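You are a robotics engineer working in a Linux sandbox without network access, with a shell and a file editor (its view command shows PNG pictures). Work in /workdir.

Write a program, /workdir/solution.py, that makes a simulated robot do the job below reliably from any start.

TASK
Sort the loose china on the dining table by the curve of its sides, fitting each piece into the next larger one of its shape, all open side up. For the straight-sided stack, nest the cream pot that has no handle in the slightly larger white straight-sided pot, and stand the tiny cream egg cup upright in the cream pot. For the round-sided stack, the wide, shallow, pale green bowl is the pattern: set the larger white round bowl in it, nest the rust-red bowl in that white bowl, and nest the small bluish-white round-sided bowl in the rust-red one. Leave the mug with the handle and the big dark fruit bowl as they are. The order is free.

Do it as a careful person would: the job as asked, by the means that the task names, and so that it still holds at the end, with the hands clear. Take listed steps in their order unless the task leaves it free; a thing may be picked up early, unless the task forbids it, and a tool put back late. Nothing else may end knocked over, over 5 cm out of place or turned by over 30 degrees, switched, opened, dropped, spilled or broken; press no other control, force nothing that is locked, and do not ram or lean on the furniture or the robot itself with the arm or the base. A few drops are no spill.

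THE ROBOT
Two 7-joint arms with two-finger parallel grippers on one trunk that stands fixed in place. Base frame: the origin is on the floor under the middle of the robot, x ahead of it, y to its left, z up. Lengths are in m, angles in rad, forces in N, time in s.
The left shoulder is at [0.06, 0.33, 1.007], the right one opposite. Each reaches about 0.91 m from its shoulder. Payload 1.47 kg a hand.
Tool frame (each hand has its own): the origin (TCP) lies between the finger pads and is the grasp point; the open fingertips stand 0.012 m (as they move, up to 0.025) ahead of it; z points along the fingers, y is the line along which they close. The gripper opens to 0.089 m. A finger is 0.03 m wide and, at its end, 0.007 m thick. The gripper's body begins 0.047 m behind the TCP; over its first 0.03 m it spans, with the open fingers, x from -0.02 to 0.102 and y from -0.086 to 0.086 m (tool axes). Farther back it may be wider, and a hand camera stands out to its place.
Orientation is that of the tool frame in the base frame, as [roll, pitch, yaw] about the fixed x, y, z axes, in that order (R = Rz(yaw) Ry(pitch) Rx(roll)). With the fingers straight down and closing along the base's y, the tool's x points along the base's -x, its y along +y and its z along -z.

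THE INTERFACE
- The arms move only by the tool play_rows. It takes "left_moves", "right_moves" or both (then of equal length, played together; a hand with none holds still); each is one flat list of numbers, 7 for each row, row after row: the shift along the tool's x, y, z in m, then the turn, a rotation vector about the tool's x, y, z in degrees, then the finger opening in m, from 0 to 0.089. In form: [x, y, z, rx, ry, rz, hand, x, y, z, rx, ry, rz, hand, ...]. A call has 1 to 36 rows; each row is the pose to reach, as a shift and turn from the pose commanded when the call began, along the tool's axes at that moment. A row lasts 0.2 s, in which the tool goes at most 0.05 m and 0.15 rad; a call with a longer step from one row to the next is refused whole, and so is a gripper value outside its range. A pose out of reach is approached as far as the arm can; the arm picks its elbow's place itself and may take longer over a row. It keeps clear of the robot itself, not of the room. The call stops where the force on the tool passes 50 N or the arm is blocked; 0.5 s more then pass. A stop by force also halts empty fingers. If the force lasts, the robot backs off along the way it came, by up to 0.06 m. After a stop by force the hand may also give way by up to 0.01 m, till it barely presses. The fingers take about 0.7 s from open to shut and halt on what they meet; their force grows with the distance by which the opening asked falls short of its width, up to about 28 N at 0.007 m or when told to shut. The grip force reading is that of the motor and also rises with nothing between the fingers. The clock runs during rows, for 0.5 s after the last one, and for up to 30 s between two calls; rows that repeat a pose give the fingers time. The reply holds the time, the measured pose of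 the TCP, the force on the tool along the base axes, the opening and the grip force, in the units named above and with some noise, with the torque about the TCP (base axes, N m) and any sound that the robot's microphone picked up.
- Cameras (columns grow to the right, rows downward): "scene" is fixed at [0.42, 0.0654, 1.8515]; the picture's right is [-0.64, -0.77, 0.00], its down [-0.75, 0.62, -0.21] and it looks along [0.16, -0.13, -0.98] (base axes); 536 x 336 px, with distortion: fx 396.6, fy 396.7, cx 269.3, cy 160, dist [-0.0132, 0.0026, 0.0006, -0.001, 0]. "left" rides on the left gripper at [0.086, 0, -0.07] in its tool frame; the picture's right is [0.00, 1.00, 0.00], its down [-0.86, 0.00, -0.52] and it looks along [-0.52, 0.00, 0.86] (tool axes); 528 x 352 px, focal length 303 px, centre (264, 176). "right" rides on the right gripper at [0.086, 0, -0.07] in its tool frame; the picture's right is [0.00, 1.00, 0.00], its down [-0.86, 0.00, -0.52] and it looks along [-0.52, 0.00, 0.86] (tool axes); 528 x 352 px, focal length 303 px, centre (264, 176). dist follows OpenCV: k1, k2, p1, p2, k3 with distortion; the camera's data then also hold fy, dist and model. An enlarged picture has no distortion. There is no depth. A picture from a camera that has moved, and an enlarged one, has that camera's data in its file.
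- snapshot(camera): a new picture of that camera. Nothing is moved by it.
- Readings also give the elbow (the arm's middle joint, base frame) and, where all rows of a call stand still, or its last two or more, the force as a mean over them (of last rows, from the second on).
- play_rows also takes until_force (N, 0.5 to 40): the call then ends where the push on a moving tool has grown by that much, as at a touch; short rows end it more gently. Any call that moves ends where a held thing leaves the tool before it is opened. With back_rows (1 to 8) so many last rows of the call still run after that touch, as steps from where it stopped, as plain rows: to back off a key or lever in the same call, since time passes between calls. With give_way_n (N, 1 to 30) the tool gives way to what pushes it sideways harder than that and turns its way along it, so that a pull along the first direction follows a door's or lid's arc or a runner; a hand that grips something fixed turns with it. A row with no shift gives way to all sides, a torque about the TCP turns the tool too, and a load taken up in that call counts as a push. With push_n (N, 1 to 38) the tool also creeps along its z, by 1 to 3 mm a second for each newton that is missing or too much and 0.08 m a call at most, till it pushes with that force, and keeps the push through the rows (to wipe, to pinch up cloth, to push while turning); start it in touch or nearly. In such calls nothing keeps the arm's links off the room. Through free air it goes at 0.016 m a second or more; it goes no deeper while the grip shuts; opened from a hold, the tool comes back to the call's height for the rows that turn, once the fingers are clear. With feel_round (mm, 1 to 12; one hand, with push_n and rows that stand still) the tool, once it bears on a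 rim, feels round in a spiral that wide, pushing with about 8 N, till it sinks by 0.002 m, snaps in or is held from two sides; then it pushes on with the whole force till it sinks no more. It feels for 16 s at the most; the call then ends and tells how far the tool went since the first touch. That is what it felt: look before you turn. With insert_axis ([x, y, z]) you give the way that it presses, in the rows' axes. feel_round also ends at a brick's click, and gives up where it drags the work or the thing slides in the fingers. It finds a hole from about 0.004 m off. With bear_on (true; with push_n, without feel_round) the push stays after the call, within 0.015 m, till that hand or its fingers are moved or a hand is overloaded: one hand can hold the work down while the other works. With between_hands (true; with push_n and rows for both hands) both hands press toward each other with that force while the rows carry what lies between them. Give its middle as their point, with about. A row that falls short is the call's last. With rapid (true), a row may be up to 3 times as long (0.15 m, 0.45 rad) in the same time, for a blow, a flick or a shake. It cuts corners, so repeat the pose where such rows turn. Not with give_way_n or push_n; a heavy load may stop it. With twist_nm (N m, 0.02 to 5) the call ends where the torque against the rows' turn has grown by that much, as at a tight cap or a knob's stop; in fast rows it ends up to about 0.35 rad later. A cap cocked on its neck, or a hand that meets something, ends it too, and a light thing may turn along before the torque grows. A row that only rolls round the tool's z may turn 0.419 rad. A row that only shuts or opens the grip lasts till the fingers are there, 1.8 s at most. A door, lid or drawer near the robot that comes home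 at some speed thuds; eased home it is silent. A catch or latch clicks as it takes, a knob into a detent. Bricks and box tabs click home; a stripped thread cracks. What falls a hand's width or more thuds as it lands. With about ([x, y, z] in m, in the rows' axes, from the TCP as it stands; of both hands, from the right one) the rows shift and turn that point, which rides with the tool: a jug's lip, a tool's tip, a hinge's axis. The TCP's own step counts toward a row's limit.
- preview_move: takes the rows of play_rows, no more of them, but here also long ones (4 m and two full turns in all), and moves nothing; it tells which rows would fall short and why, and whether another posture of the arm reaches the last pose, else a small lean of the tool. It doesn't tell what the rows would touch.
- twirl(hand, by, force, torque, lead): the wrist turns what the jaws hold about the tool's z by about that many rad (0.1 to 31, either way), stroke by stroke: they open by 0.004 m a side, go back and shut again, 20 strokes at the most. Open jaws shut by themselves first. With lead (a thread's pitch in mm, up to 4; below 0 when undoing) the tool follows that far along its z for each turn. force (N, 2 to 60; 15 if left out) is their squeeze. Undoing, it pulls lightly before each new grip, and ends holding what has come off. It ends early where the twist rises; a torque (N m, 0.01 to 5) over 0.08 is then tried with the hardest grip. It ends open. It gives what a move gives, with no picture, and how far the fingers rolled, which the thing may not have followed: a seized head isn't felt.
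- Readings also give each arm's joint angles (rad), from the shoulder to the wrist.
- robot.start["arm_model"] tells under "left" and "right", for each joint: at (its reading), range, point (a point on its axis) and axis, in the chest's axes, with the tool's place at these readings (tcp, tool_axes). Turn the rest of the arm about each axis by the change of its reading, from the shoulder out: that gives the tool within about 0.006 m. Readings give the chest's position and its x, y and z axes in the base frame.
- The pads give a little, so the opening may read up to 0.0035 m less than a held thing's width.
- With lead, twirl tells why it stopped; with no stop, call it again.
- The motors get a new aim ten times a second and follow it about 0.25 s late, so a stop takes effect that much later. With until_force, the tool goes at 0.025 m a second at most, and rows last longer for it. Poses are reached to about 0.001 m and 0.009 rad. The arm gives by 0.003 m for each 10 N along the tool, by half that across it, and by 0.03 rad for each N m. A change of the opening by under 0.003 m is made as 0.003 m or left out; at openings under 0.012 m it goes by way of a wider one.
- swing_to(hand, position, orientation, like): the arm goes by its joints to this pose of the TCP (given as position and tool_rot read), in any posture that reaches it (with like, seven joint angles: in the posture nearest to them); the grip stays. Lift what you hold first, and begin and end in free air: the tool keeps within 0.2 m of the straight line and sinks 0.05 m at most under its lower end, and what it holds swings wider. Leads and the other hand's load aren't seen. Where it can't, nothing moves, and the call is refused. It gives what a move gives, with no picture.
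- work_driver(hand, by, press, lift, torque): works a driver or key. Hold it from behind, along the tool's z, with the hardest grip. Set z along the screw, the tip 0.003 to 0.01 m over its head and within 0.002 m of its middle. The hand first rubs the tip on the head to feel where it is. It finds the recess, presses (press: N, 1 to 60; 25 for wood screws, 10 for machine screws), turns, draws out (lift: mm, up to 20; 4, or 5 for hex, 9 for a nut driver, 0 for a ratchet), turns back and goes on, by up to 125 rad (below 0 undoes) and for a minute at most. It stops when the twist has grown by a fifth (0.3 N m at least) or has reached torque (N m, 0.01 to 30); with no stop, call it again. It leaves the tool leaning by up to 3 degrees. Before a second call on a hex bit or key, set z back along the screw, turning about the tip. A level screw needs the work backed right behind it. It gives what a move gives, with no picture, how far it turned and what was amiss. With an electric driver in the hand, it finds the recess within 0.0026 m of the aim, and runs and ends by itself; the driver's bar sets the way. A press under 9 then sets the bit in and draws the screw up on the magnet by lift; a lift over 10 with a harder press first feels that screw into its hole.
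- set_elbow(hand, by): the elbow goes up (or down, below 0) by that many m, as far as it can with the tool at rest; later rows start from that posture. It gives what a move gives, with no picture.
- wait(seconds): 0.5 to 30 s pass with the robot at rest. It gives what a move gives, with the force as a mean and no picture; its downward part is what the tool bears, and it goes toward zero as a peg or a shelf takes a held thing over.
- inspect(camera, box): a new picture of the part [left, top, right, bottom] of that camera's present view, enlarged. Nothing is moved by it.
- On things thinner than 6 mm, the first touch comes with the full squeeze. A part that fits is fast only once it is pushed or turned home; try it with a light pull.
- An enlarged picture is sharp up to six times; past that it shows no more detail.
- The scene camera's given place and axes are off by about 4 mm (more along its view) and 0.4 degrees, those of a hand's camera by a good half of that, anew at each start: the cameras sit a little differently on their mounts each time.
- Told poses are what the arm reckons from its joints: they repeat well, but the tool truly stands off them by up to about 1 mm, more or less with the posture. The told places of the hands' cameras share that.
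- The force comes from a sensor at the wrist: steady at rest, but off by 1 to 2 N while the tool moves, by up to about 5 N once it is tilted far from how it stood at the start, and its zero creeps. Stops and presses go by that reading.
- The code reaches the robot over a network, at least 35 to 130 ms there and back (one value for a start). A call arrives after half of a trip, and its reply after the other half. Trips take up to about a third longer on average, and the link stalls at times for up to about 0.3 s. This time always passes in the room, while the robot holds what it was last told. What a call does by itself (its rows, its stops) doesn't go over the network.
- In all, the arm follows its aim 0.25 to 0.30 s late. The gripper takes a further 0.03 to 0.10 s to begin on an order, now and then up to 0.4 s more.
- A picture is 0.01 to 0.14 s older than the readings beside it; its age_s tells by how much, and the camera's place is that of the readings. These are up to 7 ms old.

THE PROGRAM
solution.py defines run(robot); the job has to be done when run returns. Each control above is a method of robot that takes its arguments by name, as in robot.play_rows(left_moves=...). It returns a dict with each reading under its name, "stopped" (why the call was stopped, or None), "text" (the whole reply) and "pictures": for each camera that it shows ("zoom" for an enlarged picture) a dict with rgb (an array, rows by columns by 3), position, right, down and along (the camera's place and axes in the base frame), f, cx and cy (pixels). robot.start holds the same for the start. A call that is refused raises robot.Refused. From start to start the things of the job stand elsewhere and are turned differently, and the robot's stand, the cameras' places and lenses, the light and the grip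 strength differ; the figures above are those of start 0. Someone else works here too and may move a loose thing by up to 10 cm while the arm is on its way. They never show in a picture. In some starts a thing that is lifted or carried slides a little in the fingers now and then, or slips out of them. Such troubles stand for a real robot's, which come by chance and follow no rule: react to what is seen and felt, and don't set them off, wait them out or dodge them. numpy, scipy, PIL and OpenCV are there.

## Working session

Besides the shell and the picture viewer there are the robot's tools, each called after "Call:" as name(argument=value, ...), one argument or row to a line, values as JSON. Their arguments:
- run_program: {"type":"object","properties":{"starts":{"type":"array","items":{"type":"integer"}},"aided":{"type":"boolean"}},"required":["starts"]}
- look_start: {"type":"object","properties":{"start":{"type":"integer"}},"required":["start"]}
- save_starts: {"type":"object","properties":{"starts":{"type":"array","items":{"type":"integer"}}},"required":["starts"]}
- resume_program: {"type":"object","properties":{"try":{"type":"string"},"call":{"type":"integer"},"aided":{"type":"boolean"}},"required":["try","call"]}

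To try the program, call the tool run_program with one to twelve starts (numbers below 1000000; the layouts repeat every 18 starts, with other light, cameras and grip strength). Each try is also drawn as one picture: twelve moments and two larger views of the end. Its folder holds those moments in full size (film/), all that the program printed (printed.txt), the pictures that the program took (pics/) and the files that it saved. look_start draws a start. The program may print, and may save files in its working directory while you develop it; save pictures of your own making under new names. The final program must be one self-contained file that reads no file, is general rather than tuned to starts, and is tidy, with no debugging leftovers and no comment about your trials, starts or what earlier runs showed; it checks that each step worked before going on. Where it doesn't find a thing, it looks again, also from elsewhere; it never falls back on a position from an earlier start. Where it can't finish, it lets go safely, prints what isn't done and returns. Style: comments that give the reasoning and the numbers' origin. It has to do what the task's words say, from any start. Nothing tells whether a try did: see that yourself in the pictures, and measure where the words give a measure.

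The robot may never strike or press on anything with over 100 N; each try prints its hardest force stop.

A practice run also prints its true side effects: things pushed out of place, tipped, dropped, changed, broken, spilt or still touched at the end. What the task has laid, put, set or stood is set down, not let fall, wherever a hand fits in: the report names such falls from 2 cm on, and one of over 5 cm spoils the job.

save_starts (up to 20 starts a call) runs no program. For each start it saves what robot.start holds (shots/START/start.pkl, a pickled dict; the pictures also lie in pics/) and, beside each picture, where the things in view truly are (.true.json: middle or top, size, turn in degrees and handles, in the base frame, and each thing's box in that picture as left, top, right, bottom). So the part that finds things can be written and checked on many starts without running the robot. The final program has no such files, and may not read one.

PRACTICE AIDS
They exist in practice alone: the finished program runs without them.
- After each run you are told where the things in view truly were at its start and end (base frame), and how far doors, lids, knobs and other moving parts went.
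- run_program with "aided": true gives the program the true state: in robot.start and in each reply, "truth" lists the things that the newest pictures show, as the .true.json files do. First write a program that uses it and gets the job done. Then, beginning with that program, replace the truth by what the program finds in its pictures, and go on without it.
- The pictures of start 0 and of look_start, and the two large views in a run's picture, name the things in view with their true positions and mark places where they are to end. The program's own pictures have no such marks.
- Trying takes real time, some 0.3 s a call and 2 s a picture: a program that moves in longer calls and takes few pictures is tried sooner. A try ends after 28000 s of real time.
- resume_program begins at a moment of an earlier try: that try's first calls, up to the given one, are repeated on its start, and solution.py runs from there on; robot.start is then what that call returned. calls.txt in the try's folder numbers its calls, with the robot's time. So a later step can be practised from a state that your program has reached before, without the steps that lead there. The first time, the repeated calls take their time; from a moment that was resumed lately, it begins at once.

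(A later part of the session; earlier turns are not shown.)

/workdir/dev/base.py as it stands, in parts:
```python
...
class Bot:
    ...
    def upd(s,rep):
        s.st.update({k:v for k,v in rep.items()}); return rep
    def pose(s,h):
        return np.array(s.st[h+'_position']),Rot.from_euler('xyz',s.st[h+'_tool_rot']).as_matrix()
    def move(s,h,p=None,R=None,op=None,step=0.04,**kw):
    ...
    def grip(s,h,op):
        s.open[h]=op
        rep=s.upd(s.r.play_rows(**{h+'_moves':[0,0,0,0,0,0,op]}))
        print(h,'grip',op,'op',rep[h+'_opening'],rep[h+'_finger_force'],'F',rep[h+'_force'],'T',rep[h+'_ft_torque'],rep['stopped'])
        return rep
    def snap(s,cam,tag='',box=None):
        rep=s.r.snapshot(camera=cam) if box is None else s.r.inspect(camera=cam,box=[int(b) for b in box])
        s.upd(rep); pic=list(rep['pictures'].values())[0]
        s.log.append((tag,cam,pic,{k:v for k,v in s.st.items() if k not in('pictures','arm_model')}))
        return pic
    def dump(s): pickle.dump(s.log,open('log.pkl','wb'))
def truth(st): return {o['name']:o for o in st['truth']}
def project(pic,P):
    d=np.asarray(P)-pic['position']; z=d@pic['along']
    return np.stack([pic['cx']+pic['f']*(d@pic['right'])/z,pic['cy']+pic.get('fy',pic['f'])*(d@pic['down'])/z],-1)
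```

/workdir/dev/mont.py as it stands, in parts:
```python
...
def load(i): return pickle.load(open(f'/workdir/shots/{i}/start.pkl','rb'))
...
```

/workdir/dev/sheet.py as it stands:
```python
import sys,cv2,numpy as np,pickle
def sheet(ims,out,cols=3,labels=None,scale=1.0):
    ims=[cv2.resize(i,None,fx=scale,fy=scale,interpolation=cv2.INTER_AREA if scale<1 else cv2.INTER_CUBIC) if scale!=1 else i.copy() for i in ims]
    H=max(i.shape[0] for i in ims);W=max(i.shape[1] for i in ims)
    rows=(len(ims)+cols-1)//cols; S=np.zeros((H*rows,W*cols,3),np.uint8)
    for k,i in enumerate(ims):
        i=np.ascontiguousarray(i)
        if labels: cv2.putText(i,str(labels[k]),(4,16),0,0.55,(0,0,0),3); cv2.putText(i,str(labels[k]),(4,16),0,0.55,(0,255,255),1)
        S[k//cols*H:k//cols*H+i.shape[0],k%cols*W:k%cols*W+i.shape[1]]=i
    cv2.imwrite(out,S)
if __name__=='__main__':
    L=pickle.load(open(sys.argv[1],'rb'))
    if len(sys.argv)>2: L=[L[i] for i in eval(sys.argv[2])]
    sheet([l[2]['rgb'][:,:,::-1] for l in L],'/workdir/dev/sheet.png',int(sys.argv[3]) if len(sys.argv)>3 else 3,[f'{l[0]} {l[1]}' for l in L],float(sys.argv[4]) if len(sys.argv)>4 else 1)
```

Call:
run_program(
  starts=[0],
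  aided=true,
)

```text
start 0: the program ran to its end; ended at 32 s after 42 calls; force stops 0; side effects: none; picture: runs/003_start0/film.png
truly, at the start (base frame, m): sugar pot middle [0.532, 0.029, 0.788], turned -95.0 degrees; sugar basin1 top [0.748, -0.105, 0.765], turned 8.0 degrees; egg cup middle [0.53, -0.059, 0.784], turned 4.0 degrees; counter sugar top [0.532, 0.029, 0.765], turned -95.0 degrees; cereal bowl middle [0.589, -0.204, 0.788], turned 11.0 degrees; pasta bowl4 top [0.81, 0.11, 0.767], turned 90.0 degrees; soup bowl middle [0.597, 0.2, 0.791], turned 77.0 degrees; cereal bowl4 top [0.589, -0.204, 0.767], turned 11.0 degrees; dessert dish middle [0.834, -0.292, 0.783], turned 1.0 degrees; soup bowl3 top [0.597, 0.2, 0.767], turned 77.0 degrees
truly, at the end (base frame, m): sugar pot middle [0.532, 0.029, 0.788], turned -95.0 degrees; sugar basin1 top [0.748, -0.105, 0.765], turned 8.0 degrees; egg cup middle [0.53, -0.059, 0.784], turned 4.0 degrees; counter sugar top [0.532, 0.029, 0.765], turned -95.0 degrees; cereal bowl middle [0.589, -0.204, 0.788], turned 11.0 degrees; pasta bowl4 top [0.81, 0.11, 0.767], turned 90.0 degrees; soup bowl middle [0.597, 0.2, 0.791], turned 77.0 degrees; cereal bowl4 top [0.589, -0.204, 0.767], turned 11.0 degrees; dessert dish middle [0.834, -0.292, 0.783], turned 1.0 degrees; soup bowl3 top [0.597, 0.2, 0.767], turned 77.0 degrees; sugar basin middle [0.748, -0.105, 0.79], turned 8.0 degrees; pasta bowl middle [0.81, 0.11, 0.783], turned 90.0 degrees; napkin middle [0.697, 0.453, 0.761], its own corners [[0.867, 0.32, 0.762], [0.833, 0.6, 0.764], [0.547, 0.575, 0.761], [0.58, 0.296, 0.761]], 100% lying open; napkin middle [0.679, -0.448, 0.761], its own corners [[0.818, -0.585,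 0.761], [0.808, -0.31, 0.762], [0.541, -0.311, 0.766], [0.541, -0.589, 0.761]], 99% lying open
left -> [0.42 0.25 0.93] got [0.4196, 0.2498, 0.9293] rot err 0.005 F [-0.2, 0.9, 0.5] T [-0.2, 0.13, -0.03] op 0.0887 0.1 None t 2.9
right -> [ 0.42 -0.2   0.93] got [0.4194, -0.1996, 0.9295] rot err 0.003 F [-1.3, 0.3, -0.3] T [-0.05, -0.11, -0.07] op 0.0887 0.1 None t 5.1
left -> [0.42  0.2   0.845] got [0.4197, 0.2002, 0.8452] rot err 0.005 F [0.0, 1.0, 0.3] T [-0.21, 0.13, -0.05] op 0.0887 0.1 None t 6.3
right -> [ 0.42  -0.2    0.845] got [0.4204, -0.1999, 0.8451] rot err 0.004 F [-1.1, 0.1, 0.5] T [-0.05, -0.01, -0.05] op 0.0887 0.0 None t 8.0
right -> [ 0.42  -0.39   0.845] got [0.4201, -0.3905, 0.8447] rot err 0.001 F [-0.6, 0.0, 0.1] T [-0.04, -0.03, -0.03] op 0.0887 0.0 None t 9.8
left -> [0.42 0.3  0.93] got [0.4194, 0.3008, 0.9303] rot err 0.004 F [0.0, 0.4, 0.5] T [-0.16, 0.14, 0.03] op 0.0887 0.1 None t 11.4
right -> [ 0.42  -0.105  0.845] got [0.4194, -0.1057, 0.8452] rot err 0.005 F [-1.0, 0.4, 0.3] T [-0.07, -0.06, -0.08] op 0.0887 0.0 None t 13.7
right -> [ 0.42  -0.06   0.845] got [0.4195, -0.059, 0.8449] rot err 0.009 F [-0.8, 0.4, 0.5] T [-0.06, -0.02, -0.06] op 0.0887 0.0 None t 14.9
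right -> [0.42  0.02  0.845] got [0.419, 0.02, 0.8449] rot err 0.003 F [-0.9, -0.1, 0.3] T [-0.01, -0.04, 0.0] op 0.0887 0.1 None t 16.2
right -> [ 0.42 -0.2   1.  ] got [0.4201, -0.201, 0.9999] rot err 0.005 F [-0.3, -0.4, 0.0] T [0.0, -0.01, 0.01] op 0.0887 0.0 None t 18.4
left -> [0.55 0.12 0.97] got [0.5509, 0.1204, 0.9697] rot err 0.012 F [0.0, -0.3, 0.0] T [0.04, 0.0, 0.0] op 0.0887 0.1 None t 21.9
right -> [ 0.55 -0.12  1.  ] got [0.5504, -0.1207, 1.0003] rot err 0.001 F [-0.1, -0.1, 0.4] T [-0.05, -0.01, -0.03] op 0.0887 0.1 None t 26.6
left grip 0.089 op 0.0887 0.1 F [-0.1, -0.1, 0.3] T [0.01, -0.01, -0.01] None
left grip 0.05 op 0.0499 0.0 F [0.1, 0.3, 0.1] T [-0.04, 0.01, -0.01] None
left grip 0.02 op 0.02 0.0 F [0.1, 0.2, 0.3] T [-0.02, 0.01, 0.0] None
left grip 0.0 op 0.0 22.8 F [0.0, 0.1, 0.2] T [-0.01, 0.0, -0.01] None
```

```bash
cd /workdir && cat > dev/prof.py <<'E'
import sys; sys.path.insert(0,'/workdir/dev')
from base import *; from sheet import sheet
L=pickle.load(open('/workdir/runs/003_start0/log.pkl','rb'))
C={'soup bowl':(0.597,0.2,0.07),'pasta bowl':(0.81,0.11,0.105),'cereal bowl':(0.589,-0.204,0.075),'dessert dish':(0.834,-0.292,0.055),'sugar basin':(0.748,-0.105,0.05),'egg cup':(0.53,-0.059,0.024),'sugar pot':(0.532,0.029,0.04)}
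ims=[];lab=[]
for tag,cam,pic,st in L:
    if tag in C:
        x,y,r=C[tag]; d=np.array([x,y])-pic['position'][:2]; d/=np.linalg.norm(d); t=np.array([-d[1],d[0]])
        half=r*1.15; S=760/(2*half)
        u=(np.arange(760)-380)/S; z=0.76+0.075-np.arange(int(0.085*S))/S
        z=z[:480] if 0 else z
        U,Z=np.meshgrid(u,z)
        P=np.stack([x+U*t[0],y+U*t[1],Z],-1); uv=project(pic,P).astype(np.float32)
        im=cv2.remap(pic['rgb'][:,:,::-1],uv[...,0],uv[...,1],cv2.INTER_CUBIC)
        for k in range(-11,12):
            for j in range(0,8): cv2.circle(im,(int(round(380+k*0.01*S)),int(round((0.075-j*0.01)*S))),1,(0,0,255) if k%5==0 or j%5==0 else (255,0,0),-1)
        if im.shape[0]>480: im=cv2.resize(im,None,fx=480/im.shape[0],fy=480/im.shape[0],interpolation=cv2.INTER_AREA)
        ims.append(im);lab.append(tag); print(tag,pic['position'])
sheet(ims,'/workdir/dev/sheet.png',2,lab)
ims=[];lab=[]
for tag,cam,pic,st in L:
    if tag.startswith('grip') and 'full' not in tag:
        p=np.array(st['left_position']);R=Rot.from_euler('xyz',st['left_tool_rot']).as_matrix()
        S=4000; U,Z=np.meshgrid((np.arange(760)-380)/S,-0.08+np.arange(460)/S)
        P=p+U[...,None]*R[:,1]+Z[...,None]*R[:,2]+np.sign((pic['position']-p)@R[:,0])*0.015*R[:,0]; uv=project(pic,P).astype(np.float32)
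        im=cv2.remap(pic['rgb'][:,:,::-1],uv[...,0],uv[...,1],cv2.INTER_CUBIC)
        im=(255*(im/255.)**0.6).astype(np.uint8)
        for k in range(-9,10):
            for j in range(-8,4): cv2.circle(im,(380+k*40,320+j*40),1,(0,0,255) if k%5==0 or j%5==0 else (255,255,0),-1)
        ims.append(im);lab.append(tag)
sheet(ims,'/workdir/dev/sheet2.png',2,lab)
E
python3 dev/prof.py
```

```text
soup bowl [0.3136 0.2008 0.8092]
pasta bowl [0.3137 0.2009 0.8094]
cereal bowl [ 0.3149 -0.2002  0.8096]
dessert dish [ 0.3144 -0.3909  0.8095]
sugar basin [ 0.3132 -0.1057  0.8098]
egg cup [ 0.3136 -0.06    0.8104]
sugar pot [0.3132 0.0194 0.8095]
```

View /workdir/dev/sheet.png

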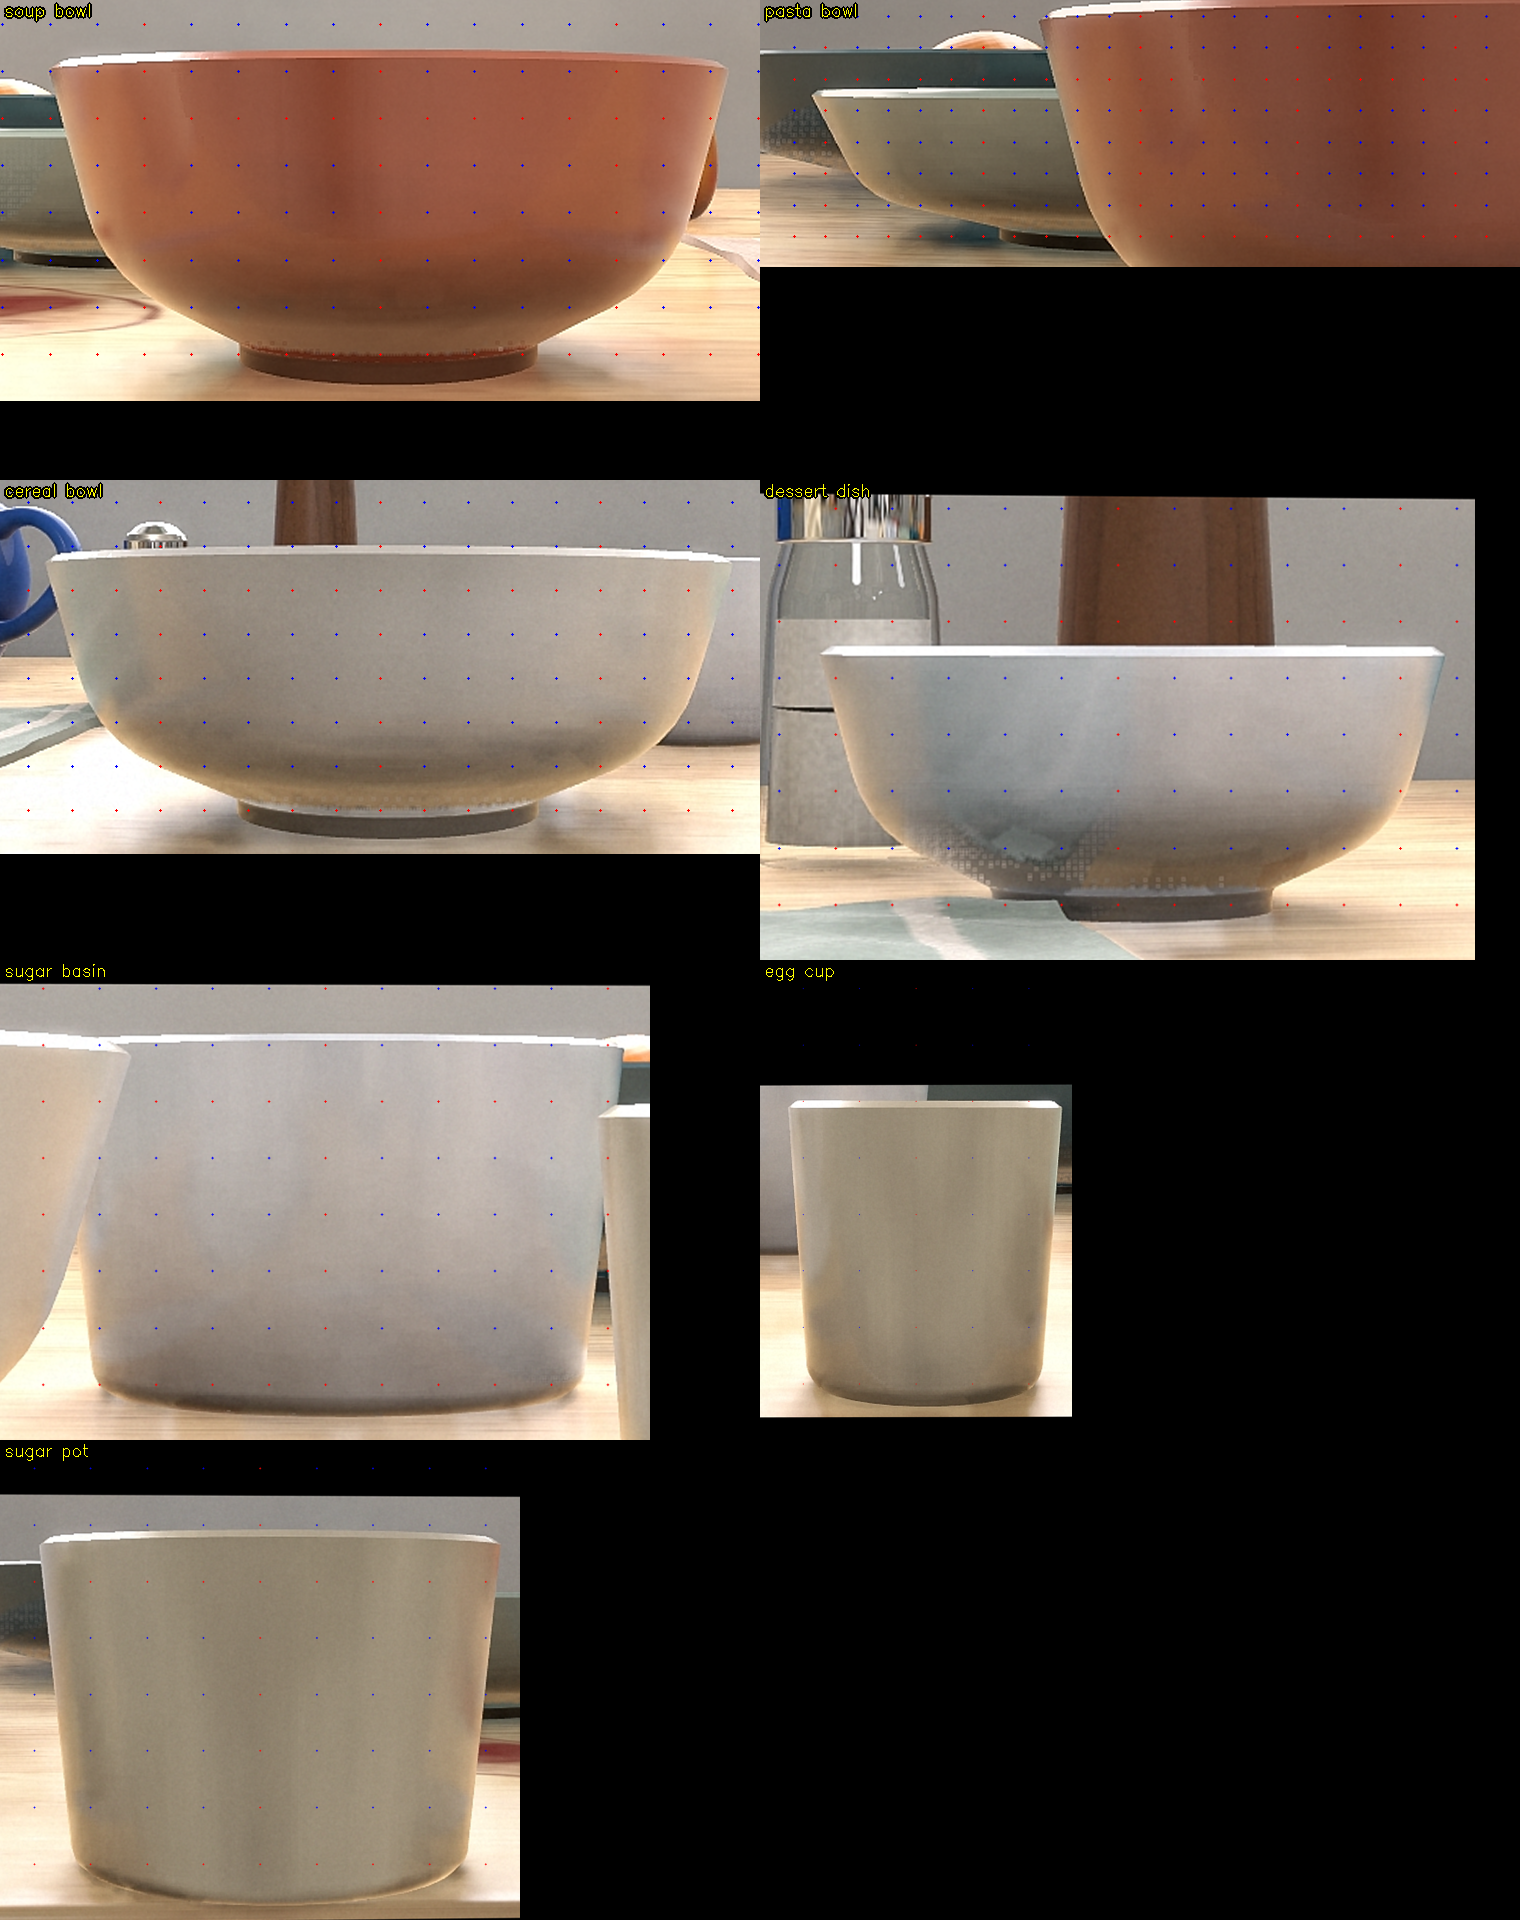

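View /workdir/dev/sheet2.png

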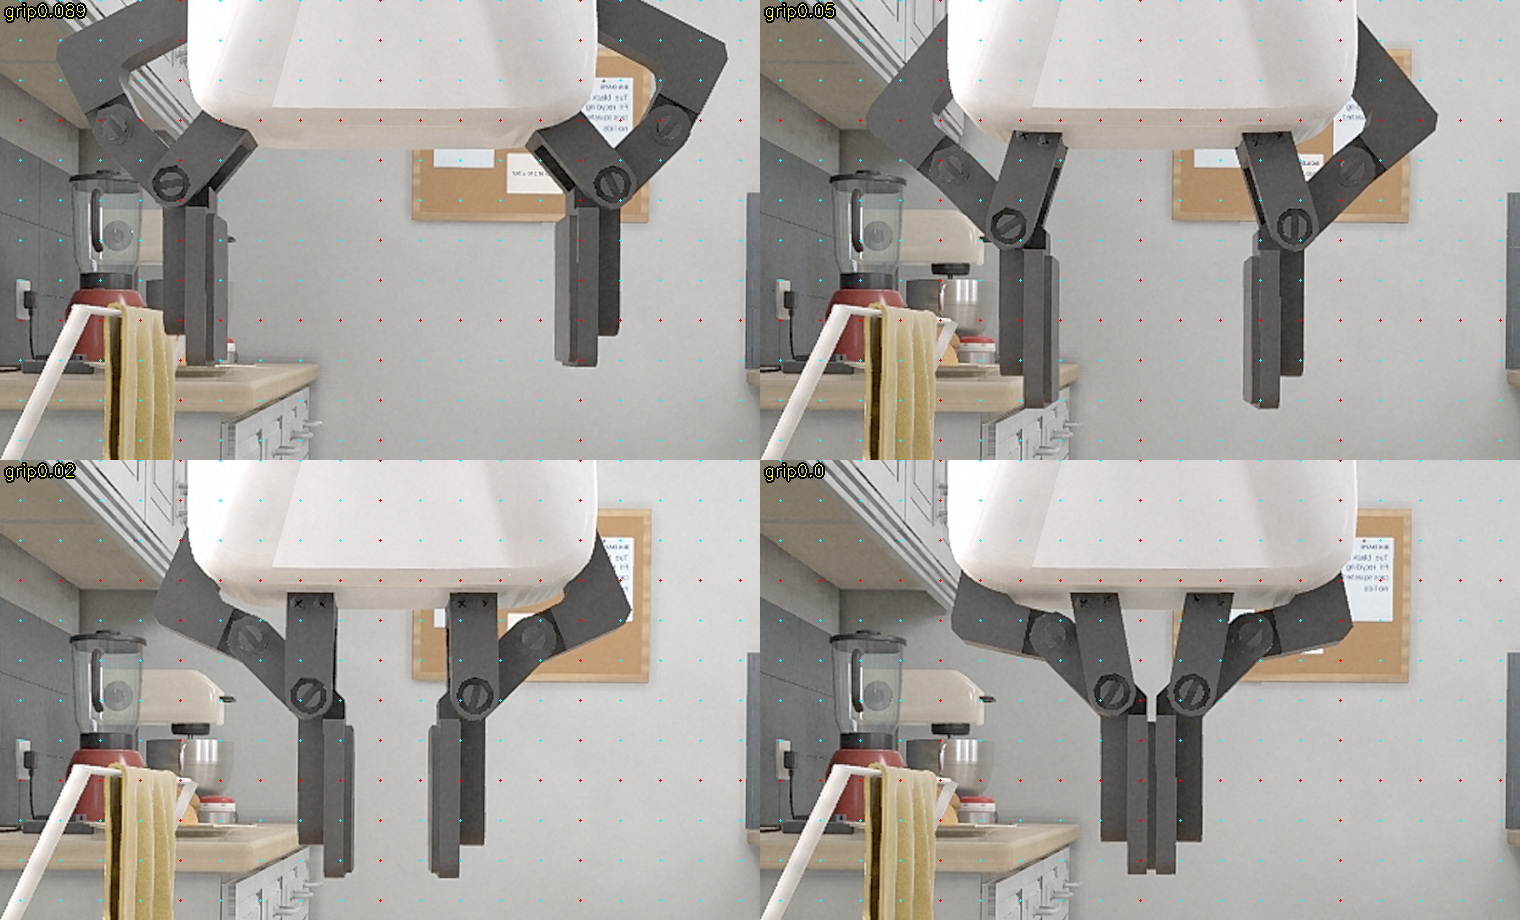

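```bash
cd /workdir && cat >> dev/base.py <<'E'
Z=np.array([0,0,1.0])
SH={'left':np.array([0.06,0.33,1.007]),'right':np.array([0.06,-0.33,1.007])}
def stretch(h,p,R):
    z=R[:,2]; d=p-0.247*z-SH[h]; a=d@z; r=np.linalg.norm(d-a*z)
    return np.hypot(a,r-0.076)
def pinch(c,Rr,az,side,beta,depth,slope=15):
    # c rim centre; az azimuth of pinch point; side: camera side
    s=np.radians(slope); b=np.radians(beta); e=np.array([np.cos(az),np.sin(az),0]); t=side*np.cross(Z,e)
    w=-np.cos(s)*Z-np.sin(s)*e; z=np.cos(b)*w+np.sin(b)*t; x=np.cos(b)*t-np.sin(b)*w
    R=np.column_stack([x,np.cross(z,x),z])
    tip=c+(Rr*0.985-0.0025)*e+(depth-0.015*np.sin(b))*w
    return tip-0.024*z,R
def across(c,az,beta,depth,tipz):
    b=np.radians(beta); t=np.array([np.cos(az),np.sin(az),0]); w=-Z
    z=np.cos(b)*w+np.sin(b)*t; x=np.cos(b)*t-np.sin(b)*w
    R=np.column_stack([x,np.cross(z,x),z])
    tip=c+(depth-0.015*np.sin(b))*w
    return tip-tipz*z,R
def bearing(h,c): return np.arctan2(c[1]-SH[h][1],c[0]-SH[h][0])
def show(b,names,tag=''):
    b.snap('scene',tag); T=truth(b.st)
    for n in names: print('   ',tag,n,{k:T[n][k] for k in('centre','tilt','foot_top_z','yaw')} if n in T else None)
    return T
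def rimc(T,n): return np.array([*T[n]['centre'][:2],T[n]['foot_top_z'][1]])
def weigh(b,h):
    r=b.upd(b.r.wait(seconds=1.0)); print('    wait',r[h+'_force'],r[h+'_ft_torque'],r[h+'_opening'],r[h+'_finger_force'],r[h+'_joint angles'])
E
cat > dev/e3.py <<'E'
def run(robot):
    b=Bot(robot); T=truth(robot.start)
    b.move('right',[0.35,-0.4,1.1])
    h='left'
    # white bowl into green
    c=rimc(T,'cereal bowl'); az=bearing(h,c)+np.pi
    p,R=pinch(c,0.075,az,1,0,0.022); print(R.round(2),stretch(h,p,R))
    b.move(h,[0.5,0.05,1.0],R,0.03); b.move(h,p-0.08*R[:,2],R); b.snap(h,'pre'); b.move(h,p,R,until_force=6); weigh(b,h)
    b.grip(h,0); show(b,['cereal bowl'],'closed'); b.snap(h,'closed')
    b.move(h,p+0.02*Z,R); weigh(b,h); show(b,['cereal bowl'],'lift'); b.snap(h,'lift')
    b.move(h,p+0.08*Z,R)
    c2=np.array([0.81,0.11,0.767+0.056]); p2,R2=pinch(c2,0.075,bearing(h,c2)+np.pi,1,0,0.022); print(stretch(h,p2,R2))
    b.move(h,[*p2[:2],p[2]+0.08],R2); weigh(b,h); show(b,['cereal bowl'],'over'); b.snap(h,'over')
    b.move(h,p2+0.02*Z,R2); b.move(h,p2-0.005*Z,R2,until_force=4); weigh(b,h); show(b,['cereal bowl'],'down')
    b.grip(h,0.02); show(b,['cereal bowl'],'open'); b.move(h,p2-0.07*R2[:,2],R2); T=show(b,['cereal bowl','pasta bowl'],'away'); b.snap(h,'away')
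    # red bowl into white
    c=rimc(T,'soup bowl'); az=bearing(h,c)+np.pi
    p,R=pinch(c,0.07,az,1,0,0.012)
    b.move(h,p-0.08*R[:,2],R,0.03); b.snap(h,'pre'); b.move(h,p,R,until_force=6); weigh(b,h)
    b.grip(h,0); show(b,['soup bowl'],'closed')
    b.move(h,p+0.02*Z,R); weigh(b,h); show(b,['soup bowl'],'lift'); b.snap(h,'lift')
    b.move(h,p+0.085*Z,R)
    c2=rimc(T,'cereal bowl')+0.012*Z; p2,R2=pinch(c2,0.07,bearing(h,c2)+np.pi,1,0,0.012)
    b.move(h,[*p2[:2],p[2]+0.085],R2); weigh(b,h); show(b,['soup bowl'],'over'); b.snap(h,'over')
    b.move(h,p2+0.03*Z,R2); b.move(h,p2-0.005*Z,R2,until_force=4); weigh(b,h); show(b,['soup bowl','cereal bowl'],'down')
    b.grip(h,0.02); show(b,['soup bowl'],'open'); b.move(h,p2-0.07*R2[:,2],R2); T=show(b,['soup bowl','cereal bowl','pasta bowl'],'away'); b.snap(h,'away')
    # reach
    p0,R0=b.pose(h)
    for D in (0.84,0.85,0.86,0.87):
        c2=np.array([0.06+D*np.cos(0.3),0.33-D*np.sin(0.3),0.9]); p2,R2=pinch(c2,0.07,bearing(h,c2)+np.pi,1,0,0.012)
        r=robot.preview_move(left_moves=[*map(float,R0.T@(p2-p0)),*map(float,Rot.from_matrix(R0.T@R2).as_rotvec(degrees=True)),0.02]); print(D,stretch(h,p2,R2),{k:v for k,v in r.items()})
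    b.dump()
E
cat dev/base.py dev/e3.py > solution.py
```

```text
(no output)
```

Call:
run_program(
  starts=[0],
  aided=true,
)

```text
start 0: the program ran to its end; ended at 57 s after 55 calls; force stops 0; side effects: none; picture: runs/004_start0/film.png
truly, at the start (base frame, m): sugar pot middle [0.532, 0.029, 0.788], turned -95.0 degrees; sugar basin1 top [0.748, -0.105, 0.765], turned 8.0 degrees; egg cup middle [0.53, -0.059, 0.784], turned 4.0 degrees; counter sugar top [0.532, 0.029, 0.765], turned -95.0 degrees; cereal bowl middle [0.589, -0.204, 0.788], turned 11.0 degrees; pasta bowl4 top [0.81, 0.11, 0.767], turned 90.0 degrees; soup bowl middle [0.597, 0.2, 0.791], turned 77.0 degrees; cereal bowl4 top [0.589, -0.204, 0.767], turned 11.0 degrees; dessert dish middle [0.834, -0.292, 0.783], turned 1.0 degrees; soup bowl3 top [0.597, 0.2, 0.767], turned 77.0 degrees
truly, at the end (base frame, m): sugar pot middle [0.532, 0.029, 0.788], turned -95.0 degrees; sugar basin1 top [0.748, -0.105, 0.765], turned 8.0 degrees; egg cup middle [0.53, -0.059, 0.784], turned 4.0 degrees; counter sugar top [0.532, 0.029, 0.765], turned -95.0 degrees; cereal bowl middle [0.806, 0.111, 0.795], turned 39.0 degrees; pasta bowl4 top [0.81, 0.11, 0.767], turned 90.0 degrees; soup bowl middle [0.805, 0.111, 0.805], turned 74.0 degrees; cereal bowl4 top [0.806, 0.111, 0.774], turned 39.0 degrees; dessert dish middle [0.834, -0.292, 0.783], turned 1.0 degrees; soup bowl3 top [0.805, 0.111, 0.781], turned 74.0 degrees; pasta bowl middle [0.81, 0.11, 0.783], turned 90.0 degrees; sugar basin middle [0.748, -0.105, 0.79], turned 8.0 degrees; left dining table drawer middle [0.825, 0.308, 0.644], slid to 0.0 (shut 0.0, open 0.605); napkin middle [0.697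, 0.453, 0.761], its own corners [[0.867, 0.32, 0.762], [0.833, 0.6, 0.764], [0.547, 0.575, 0.761], [0.58, 0.296, 0.761]], 100% lying open; apple middle [0.991, 0.33, 0.791], turned 90.0 degrees; apple middle [1.06, 0.248, 0.792], turned 91.0 degrees
truly, parts that move: right dining table drawer slides from 0 (shut) to 605 (open) mm: 0 at the start, 0 to 0 on the way, 0 at the end; left dining table drawer slides from 0 (shut) to 605 (open) mm: 0 at the start, 0 to 0 on the way, 0 at the end
he last pose from here; it does with the tool turned by [-0.157, -0.506, 0.0] rad about the base axes)', 'left hand would fall short': 'row 1 (row 1: the arm is stretched; short by 0.027 m and 0.0 rad; no clear posture reaches the last pose from here; it does with the tool turned by [-0.157, -0.506, 0.0] rad about the base axes)', 'truth': [{'name': 'sugar pot', 'centre': [0.532, 0.029, 0.788], 'size': [0.08, 0.076, 0.055], 'yaw': -95.0, 'tilt': 0, 'foot_top_z': [0.76, 0.815]}, {'name': 'sugar basin1', 'top': [0.748, -0.105, 0.765], 'size': [0.061, 0.061], 'yaw': 8.0}, {'name': 'egg cup', 'centre': [0.53, -0.059, 0.784], 'size': [0.048, 0.046, 0.048], 'yaw': 4.0, 'tilt': 0, 'foot_top_z': [0.76, 0.808]}, {'name': 'counter sugar', 'top': [0.532, 0.029, 0.765], 'size': [0.048, 0.048], 'yaw': -95.0}, {'name': 'cereal bowl', 'centre': [0.806, 0.111, 0.795], 'size': [0.15, 0.146, 0.056], 'yaw': 39.0, 'tilt': 0, 'foot_top_z': [0.767, 0.823]}, {'name': 'pasta bowl4', 'top': [0.81, 0.11, 0.767], 'size': [0.095, 0.095], 'yaw': 90.0}, {'name': 'soup bowl', 'centre': [0.805, 0.111, 0.805], 'size': [0.14, 0.136, 0.061], 'yaw': 74.0, 'tilt': 0, 'foot_top_z': [0.774, 0.835]}, {'name': 'cereal bowl4', 'top': [0.806, 0.111, 0.774], 'size': [0.061, 0.061], 'yaw': 39.0}, {'name': 'dessert dish', 'centre':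 [0.834, -0.292, 0.783], 'size': [0.11, 0.107, 0.046], 'yaw': 1.0, 'tilt': 0, 'foot_top_z': [0.76, 0.806]}, {'name': 'soup bowl3', 'top': [0.805, 0.111, 0.781], 'size': [0.055, 0.055], 'yaw': 74.0}, {'name': 'pasta bowl', 'centre': [0.81, 0.11, 0.783], 'size': [0.21, 0.205, 0.047], 'yaw': 90.0, 'tilt': 0, 'foot_top_z': [0.76, 0.807]}, {'name': 'sugar basin', 'centre': [0.748, -0.105, 0.79], 'size': [0.1, 0.095, 0.06], 'yaw': 8.0, 'tilt': 0, 'foot_top_z': [0.76, 0.82]}, {'name': 'napkin', 'centre': [0.697, 0.453, 0.761], 'corners': [[0.547, 0.575, 0.761], [0.58, 0.296, 0.761], [0.867, 0.32, 0.762], [0.833, 0.6, 0.764]], 'top_z': 0.764, 'own_corners': [[0.867, 0.32, 0.762], [0.833, 0.6, 0.764], [0.547, 0.575, 0.761], [0.58, 0.296, 0.761]], 'lies_open': 1.0}, {'name': 'apple', 'centre': [0.991, 0.33, 0.791], 'size': [0.073, 0.073, 0.067], 'yaw': 90.0, 'tilt': 5, 'foot_top_z': [0.754, 0.829]}, {'name': 'apple', 'centre': [1.06, 0.248, 0.792], 'size': [0.072, 0.072, 0.066], 'yaw': 91.0, 'tilt': 19, 'foot_top_z': [0.746, 0.839]}, {'name': 'fruit bowl', 'centre': [1.05, 0.0, 0.791], 'size': [0.3, 0.292, 0.062], 'yaw': 90.0, 'tilt': 0, 'foot_top_z': [0.76, 0.822]}], 'pictures': {}}
```

```bash
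cd /workdir && cut -c1-420 runs/004_start0/printed.txt | sed 's/-> \[[^]]*\] //' | cut -c1-330; python3 dev/sheet.py runs/004_start0/log.pkl "[i for i,l in enumerate(L) if l[1]!='scene' or l[0]=='over']" 4 0.8
```

```text
right got [0.3495, -0.401, 1.0995] rot err 0.002 F [-0.1, 0.3, -0.4] T [-0.06, -0.01, -0.01] op 0.0887 0.0 None t 1.9
[[-0.71 -0.68  0.18]
 [-0.7   0.69 -0.18]
 [ 0.   -0.26 -0.97]] 0.5432519608802422
left got [0.4998, 0.0498, 1.0008] rot err 0.004 F [-0.1, 0.0, 0.2] T [-0.03, 0.0, 0.01] op 0.0299 0.1 None t 3.9
left got [0.5243, -0.137, 0.8952] rot err 0.002 F [-0.1, 0.0, 0.3] T [-0.02, 0.0, 0.01] op 0.0299 0.0 None t 6.6
left got [0.5376, -0.154, 0.8169] rot err 0.002 F [0.0, 0.0, 0.1] T [-0.04, 0.01, 0.01] op 0.0299 0.1 None t 11.3
    wait [-0.1, -0.1, 0.3] [-0.02, 0.0, 0.01] 0.0299 0.1 [0.826, 0.707, -0.042, 1.562, 0.045, 0.611, -1.597]
left grip 0 op 0.0072 27.6 F [0.5, 0.6, 3.3] T [-0.34, -0.25, 0.05] None
    closed cereal bowl {'centre': [0.589, -0.204, 0.789], 'tilt': 2, 'foot_top_z': [0.758, 0.821], 'yaw': 10.0}
left got [0.5364, -0.1511, 0.8325] rot err 0.028 F [-0.3, -0.1, -2.7] T [0.11, 0.08, 0.02] op 0.0072 27.9 None t 15.0
    wait [-0.3, -0.1, -2.5] [0.12, 0.09, 0.01] 0.0072 27.9 [0.826, 0.686, -0.042, 1.536, 0.035, 0.681, -1.597]
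    lift cereal bowl {'centre': [0.585, -0.201, 0.797], 'tilt': 6, 'foot_top_z': [0.759, 0.836], 'yaw': 10.0}
left got [0.5377, -0.1524, 0.8997] rot err 0.004 F [-0.1, -0.1, -2.3] T [0.12, 0.14, 0.01] op 0.0072 27.6 None t 18.1
0.5735543151297541
left got [0.7409, 0.1292, 0.8965] rot err 0.007 F [0.2, 0.1, -2.5] T [0.0, 0.23, 0.01] op 0.0072 27.9 None t 21.6
    wait [0.1, 0.2, -2.7] [-0.01, 0.2, 0.01] 0.0072 28.0 [0.436, 0.716, -0.216, 1.319, 0.188, 0.857, -1.665]
    over cereal bowl {'centre': [0.808, 0.11, 0.862], 'tilt': 5, 'foot_top_z': [0.826, 0.898], 'yaw': 39.0}
left got [0.7417, 0.1305, 0.8455] rot err 0.006 F [0.0, 0.2, -2.4] T [0.0, 0.19, 0.02] op 0.0072 28.2 None t 24.4
left got [0.7408, 0.1301, 0.83] rot err 0.012 F [-0.1, 0.3, -1.0] T [0.0, 0.09, 0.04] op 0.0072 28.0 stopped in row 1 (left hand): the force on the tool changed by as much as was asked; the commanded pose now lies on the row's line, as far along as the tool got t 26.1
    wait [0.3, 0.0, -0.6] [-0.1, 0.0, -0.01] 0.0072 27.9 [0.424, 0.796, -0.188, 1.377, 0.188, 0.717, -1.67]
    down cereal bowl {'centre': [0.808, 0.111, 0.797], 'tilt': 4, 'foot_top_z': [0.763, 0.832], 'yaw': 39.0}
left grip 0.02 op 0.0197 0.1 F [-0.1, 0.1, 0.0] T [-0.04, 0.0, 0.01] None
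    open cereal bowl {'centre': [0.806, 0.111, 0.795], 'tilt': 0, 'foot_top_z': [0.767, 0.823], 'yaw': 39.0}
left got [0.7234, 0.1348, 0.8926] rot err 0.004 F [0.3, -0.3, 0.6] T [0.0, 0.08, 0.01] op 0.0197 0.0 None t 31.0
    away cereal bowl {'centre': [0.806, 0.111, 0.795], 'tilt': 0, 'foot_top_z': [0.767, 0.823], 'yaw': 39.0}
    away pasta bowl {'centre': [0.81, 0.11, 0.783], 'tilt': 0, 'foot_top_z': [0.76, 0.807], 'yaw': 90.0}
left got [0.5095, 0.2216, 0.9102] rot err 0.01 F [-0.2, 0.2, 0.2] T [-0.06, -0.01, 0.01] op 0.0296 0.1 None t 33.2
left got [0.5298, 0.217, 0.8324] rot err 0.005 F [-0.1, -0.1, 0.4] T [-0.02, 0.02, 0.02] op 0.0296 0.0 None t 37.1
    wait [0.0, -0.1, 0.5] [-0.01, 0.04, 0.02] 0.0296 0.0 [0.457, 0.129, -0.215, 2.421, 0.07, 0.33, -1.618]
left grip 0 op 0.0043 26.4 F [-0.2, -0.1, 0.5] T [-0.05, -0.04, 0.0] None
    closed soup bowl {'centre': [0.597, 0.2, 0.791], 'tilt': 0, 'foot_top_z': [0.76, 0.821], 'yaw': 77.0}
left got [0.5289, 0.2166, 0.8518] rot err 0.009 F [0.1, 0.0, -2.2] T [0.01, 0.19, 0.01] op 0.0043 26.7 None t 40.9
    wait [0.1, 0.3, -2.2] [-0.04, 0.18, 0.0] 0.0043 26.1 [0.463, 0.082, -0.223, 2.402, 0.028, 0.405, -1.587]
    lift soup bowl {'centre': [0.595, 0.201, 0.806], 'tilt': 4, 'foot_top_z': [0.77, 0.841], 'yaw': 77.0}
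left got [0.5294, 0.2165, 0.9174] rot err 0.006 F [0.0, 0.1, -1.9] T [-0.02, 0.18, 0.01] op 0.0043 26.4 None t 43.7
left got [0.7393, 0.1293, 0.9193] rot err 0.008 F [0.2, 0.0, -2.2] T [0.02, 0.2, 0.01] op 0.0043 26.3 None t 46.4
    wait [0.2, 0.0, -2.1] [0.01, 0.21, 0.01] 0.0043 26.4 [0.433, 0.688, -0.209, 1.3, 0.162, 0.901, -1.655]
    over soup bowl {'centre': [0.804, 0.11, 0.873], 'tilt': 3, 'foot_top_z': [0.839, 0.908], 'yaw': 74.0}
left got [0.7388, 0.1311, 0.8762] rot err 0.003 F [-0.1, 0.2, -2.1] T [-0.01, 0.16, 0.01] op 0.0043 26.3 None t 50.0
left got [0.7394, 0.1305, 0.8496] rot err 0.006 F [0.2, 0.1, -0.9] T [-0.05, 0.06, 0.01] op 0.0043 26.0 stopped in row 1 (left hand): the force on the tool changed by as much as was asked; the commanded pose now lies on the row's line, as far along as the tool got t 52.2
    wait [0.1, 0.5, 0.2] [-0.05, 0.01, 0.03] 0.0043 25.7 [0.415, 0.766, -0.178, 1.367, 0.171, 0.761, -1.663]
    down soup bowl {'centre': [0.805, 0.11, 0.806], 'tilt': 2, 'foot_top_z': [0.773, 0.838], 'yaw': 74.0}
    down cereal bowl {'centre': [0.806, 0.111, 0.795], 'tilt': 0, 'foot_top_z': [0.767, 0.823], 'yaw': 39.0}
left grip 0.02 op 0.02 0.2 F [0.2, -0.2, 2.1] T [-0.04, 0.04, 0.02] None
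    open soup bowl {'centre': [0.805, 0.111, 0.805], 'tilt': 0, 'foot_top_z': [0.774, 0.835], 'yaw': 74.0}
left got [0.7218, 0.1361, 0.9135] rot err 0.002 F [0.3, 0.0, 0.5] T [-0.04, 0.07, 0.01] op 0.02 0.1 None t 56.3
    away soup bowl {'centre': [0.805, 0.111, 0.805], 'tilt': 0, 'foot_top_z': [0.774, 0.835], 'yaw': 74.0}
    away cereal bowl {'centre': [0.806, 0.111, 0.795], 'tilt': 0, 'foot_top_z': [0.767, 0.823], 'yaw': 39.0}
    away pasta bowl {'centre': [0.81, 0.11, 0.783], 'tilt': 0, 'foot_top_z': [0.76, 0.807], 'yaw': 90.0}
0.84 0.6450394961901796 {'stopped': None, 'text': 'every row is in reach', 'every row is in reach': '', 'truth': [{'name': 'sugar pot', 'centre': [0.532, 0.029, 0.788], 'size': [0.08, 0.076, 0.055], 'yaw': -95.0, 'tilt': 0, 'foot_top_z': [0.76, 0.815]}, {'name': 'sugar basin1', 'top': [0.748, -0.105, 0.765], 'size': [0.061, 0.06
0.85 0.6548572834867841 {'stopped': None, 'text': 'left hand would fall short: row 1 (row 1: the arm is stretched; short by 0.007 m and 0.0 rad; no clear posture reaches the last pose from here; it does with the tool turned by [-0.07, -0.244, 0.0] rad about the base axes)', 'left hand would fall short': 'row 1 (row 1: the arm is
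0.86 0.6646805035700234 {'stopped': None, 'text': 'left hand would fall short: row 1 (row 1: the arm is stretched; short by 0.017 m and 0.0 rad; no clear posture reaches the last pose from here; it does with the tool turned by [-0.157, -0.506, 0.0] rad about the base axes)', 'left hand would fall short': 'row 1 (row 1: the arm i
0.87 0.6745089190785469 {'stopped': None, 'text': 'left hand would fall short: row 1 (row 1: the arm is stretched; short by 0.027 m and 0.0 rad; no clear posture reaches the last pose from here; it does with the tool turned by [-0.157, -0.506, 0.0] rad about the base axes)', 'left hand would fall short': 'row 1 (row 1: the arm i
```

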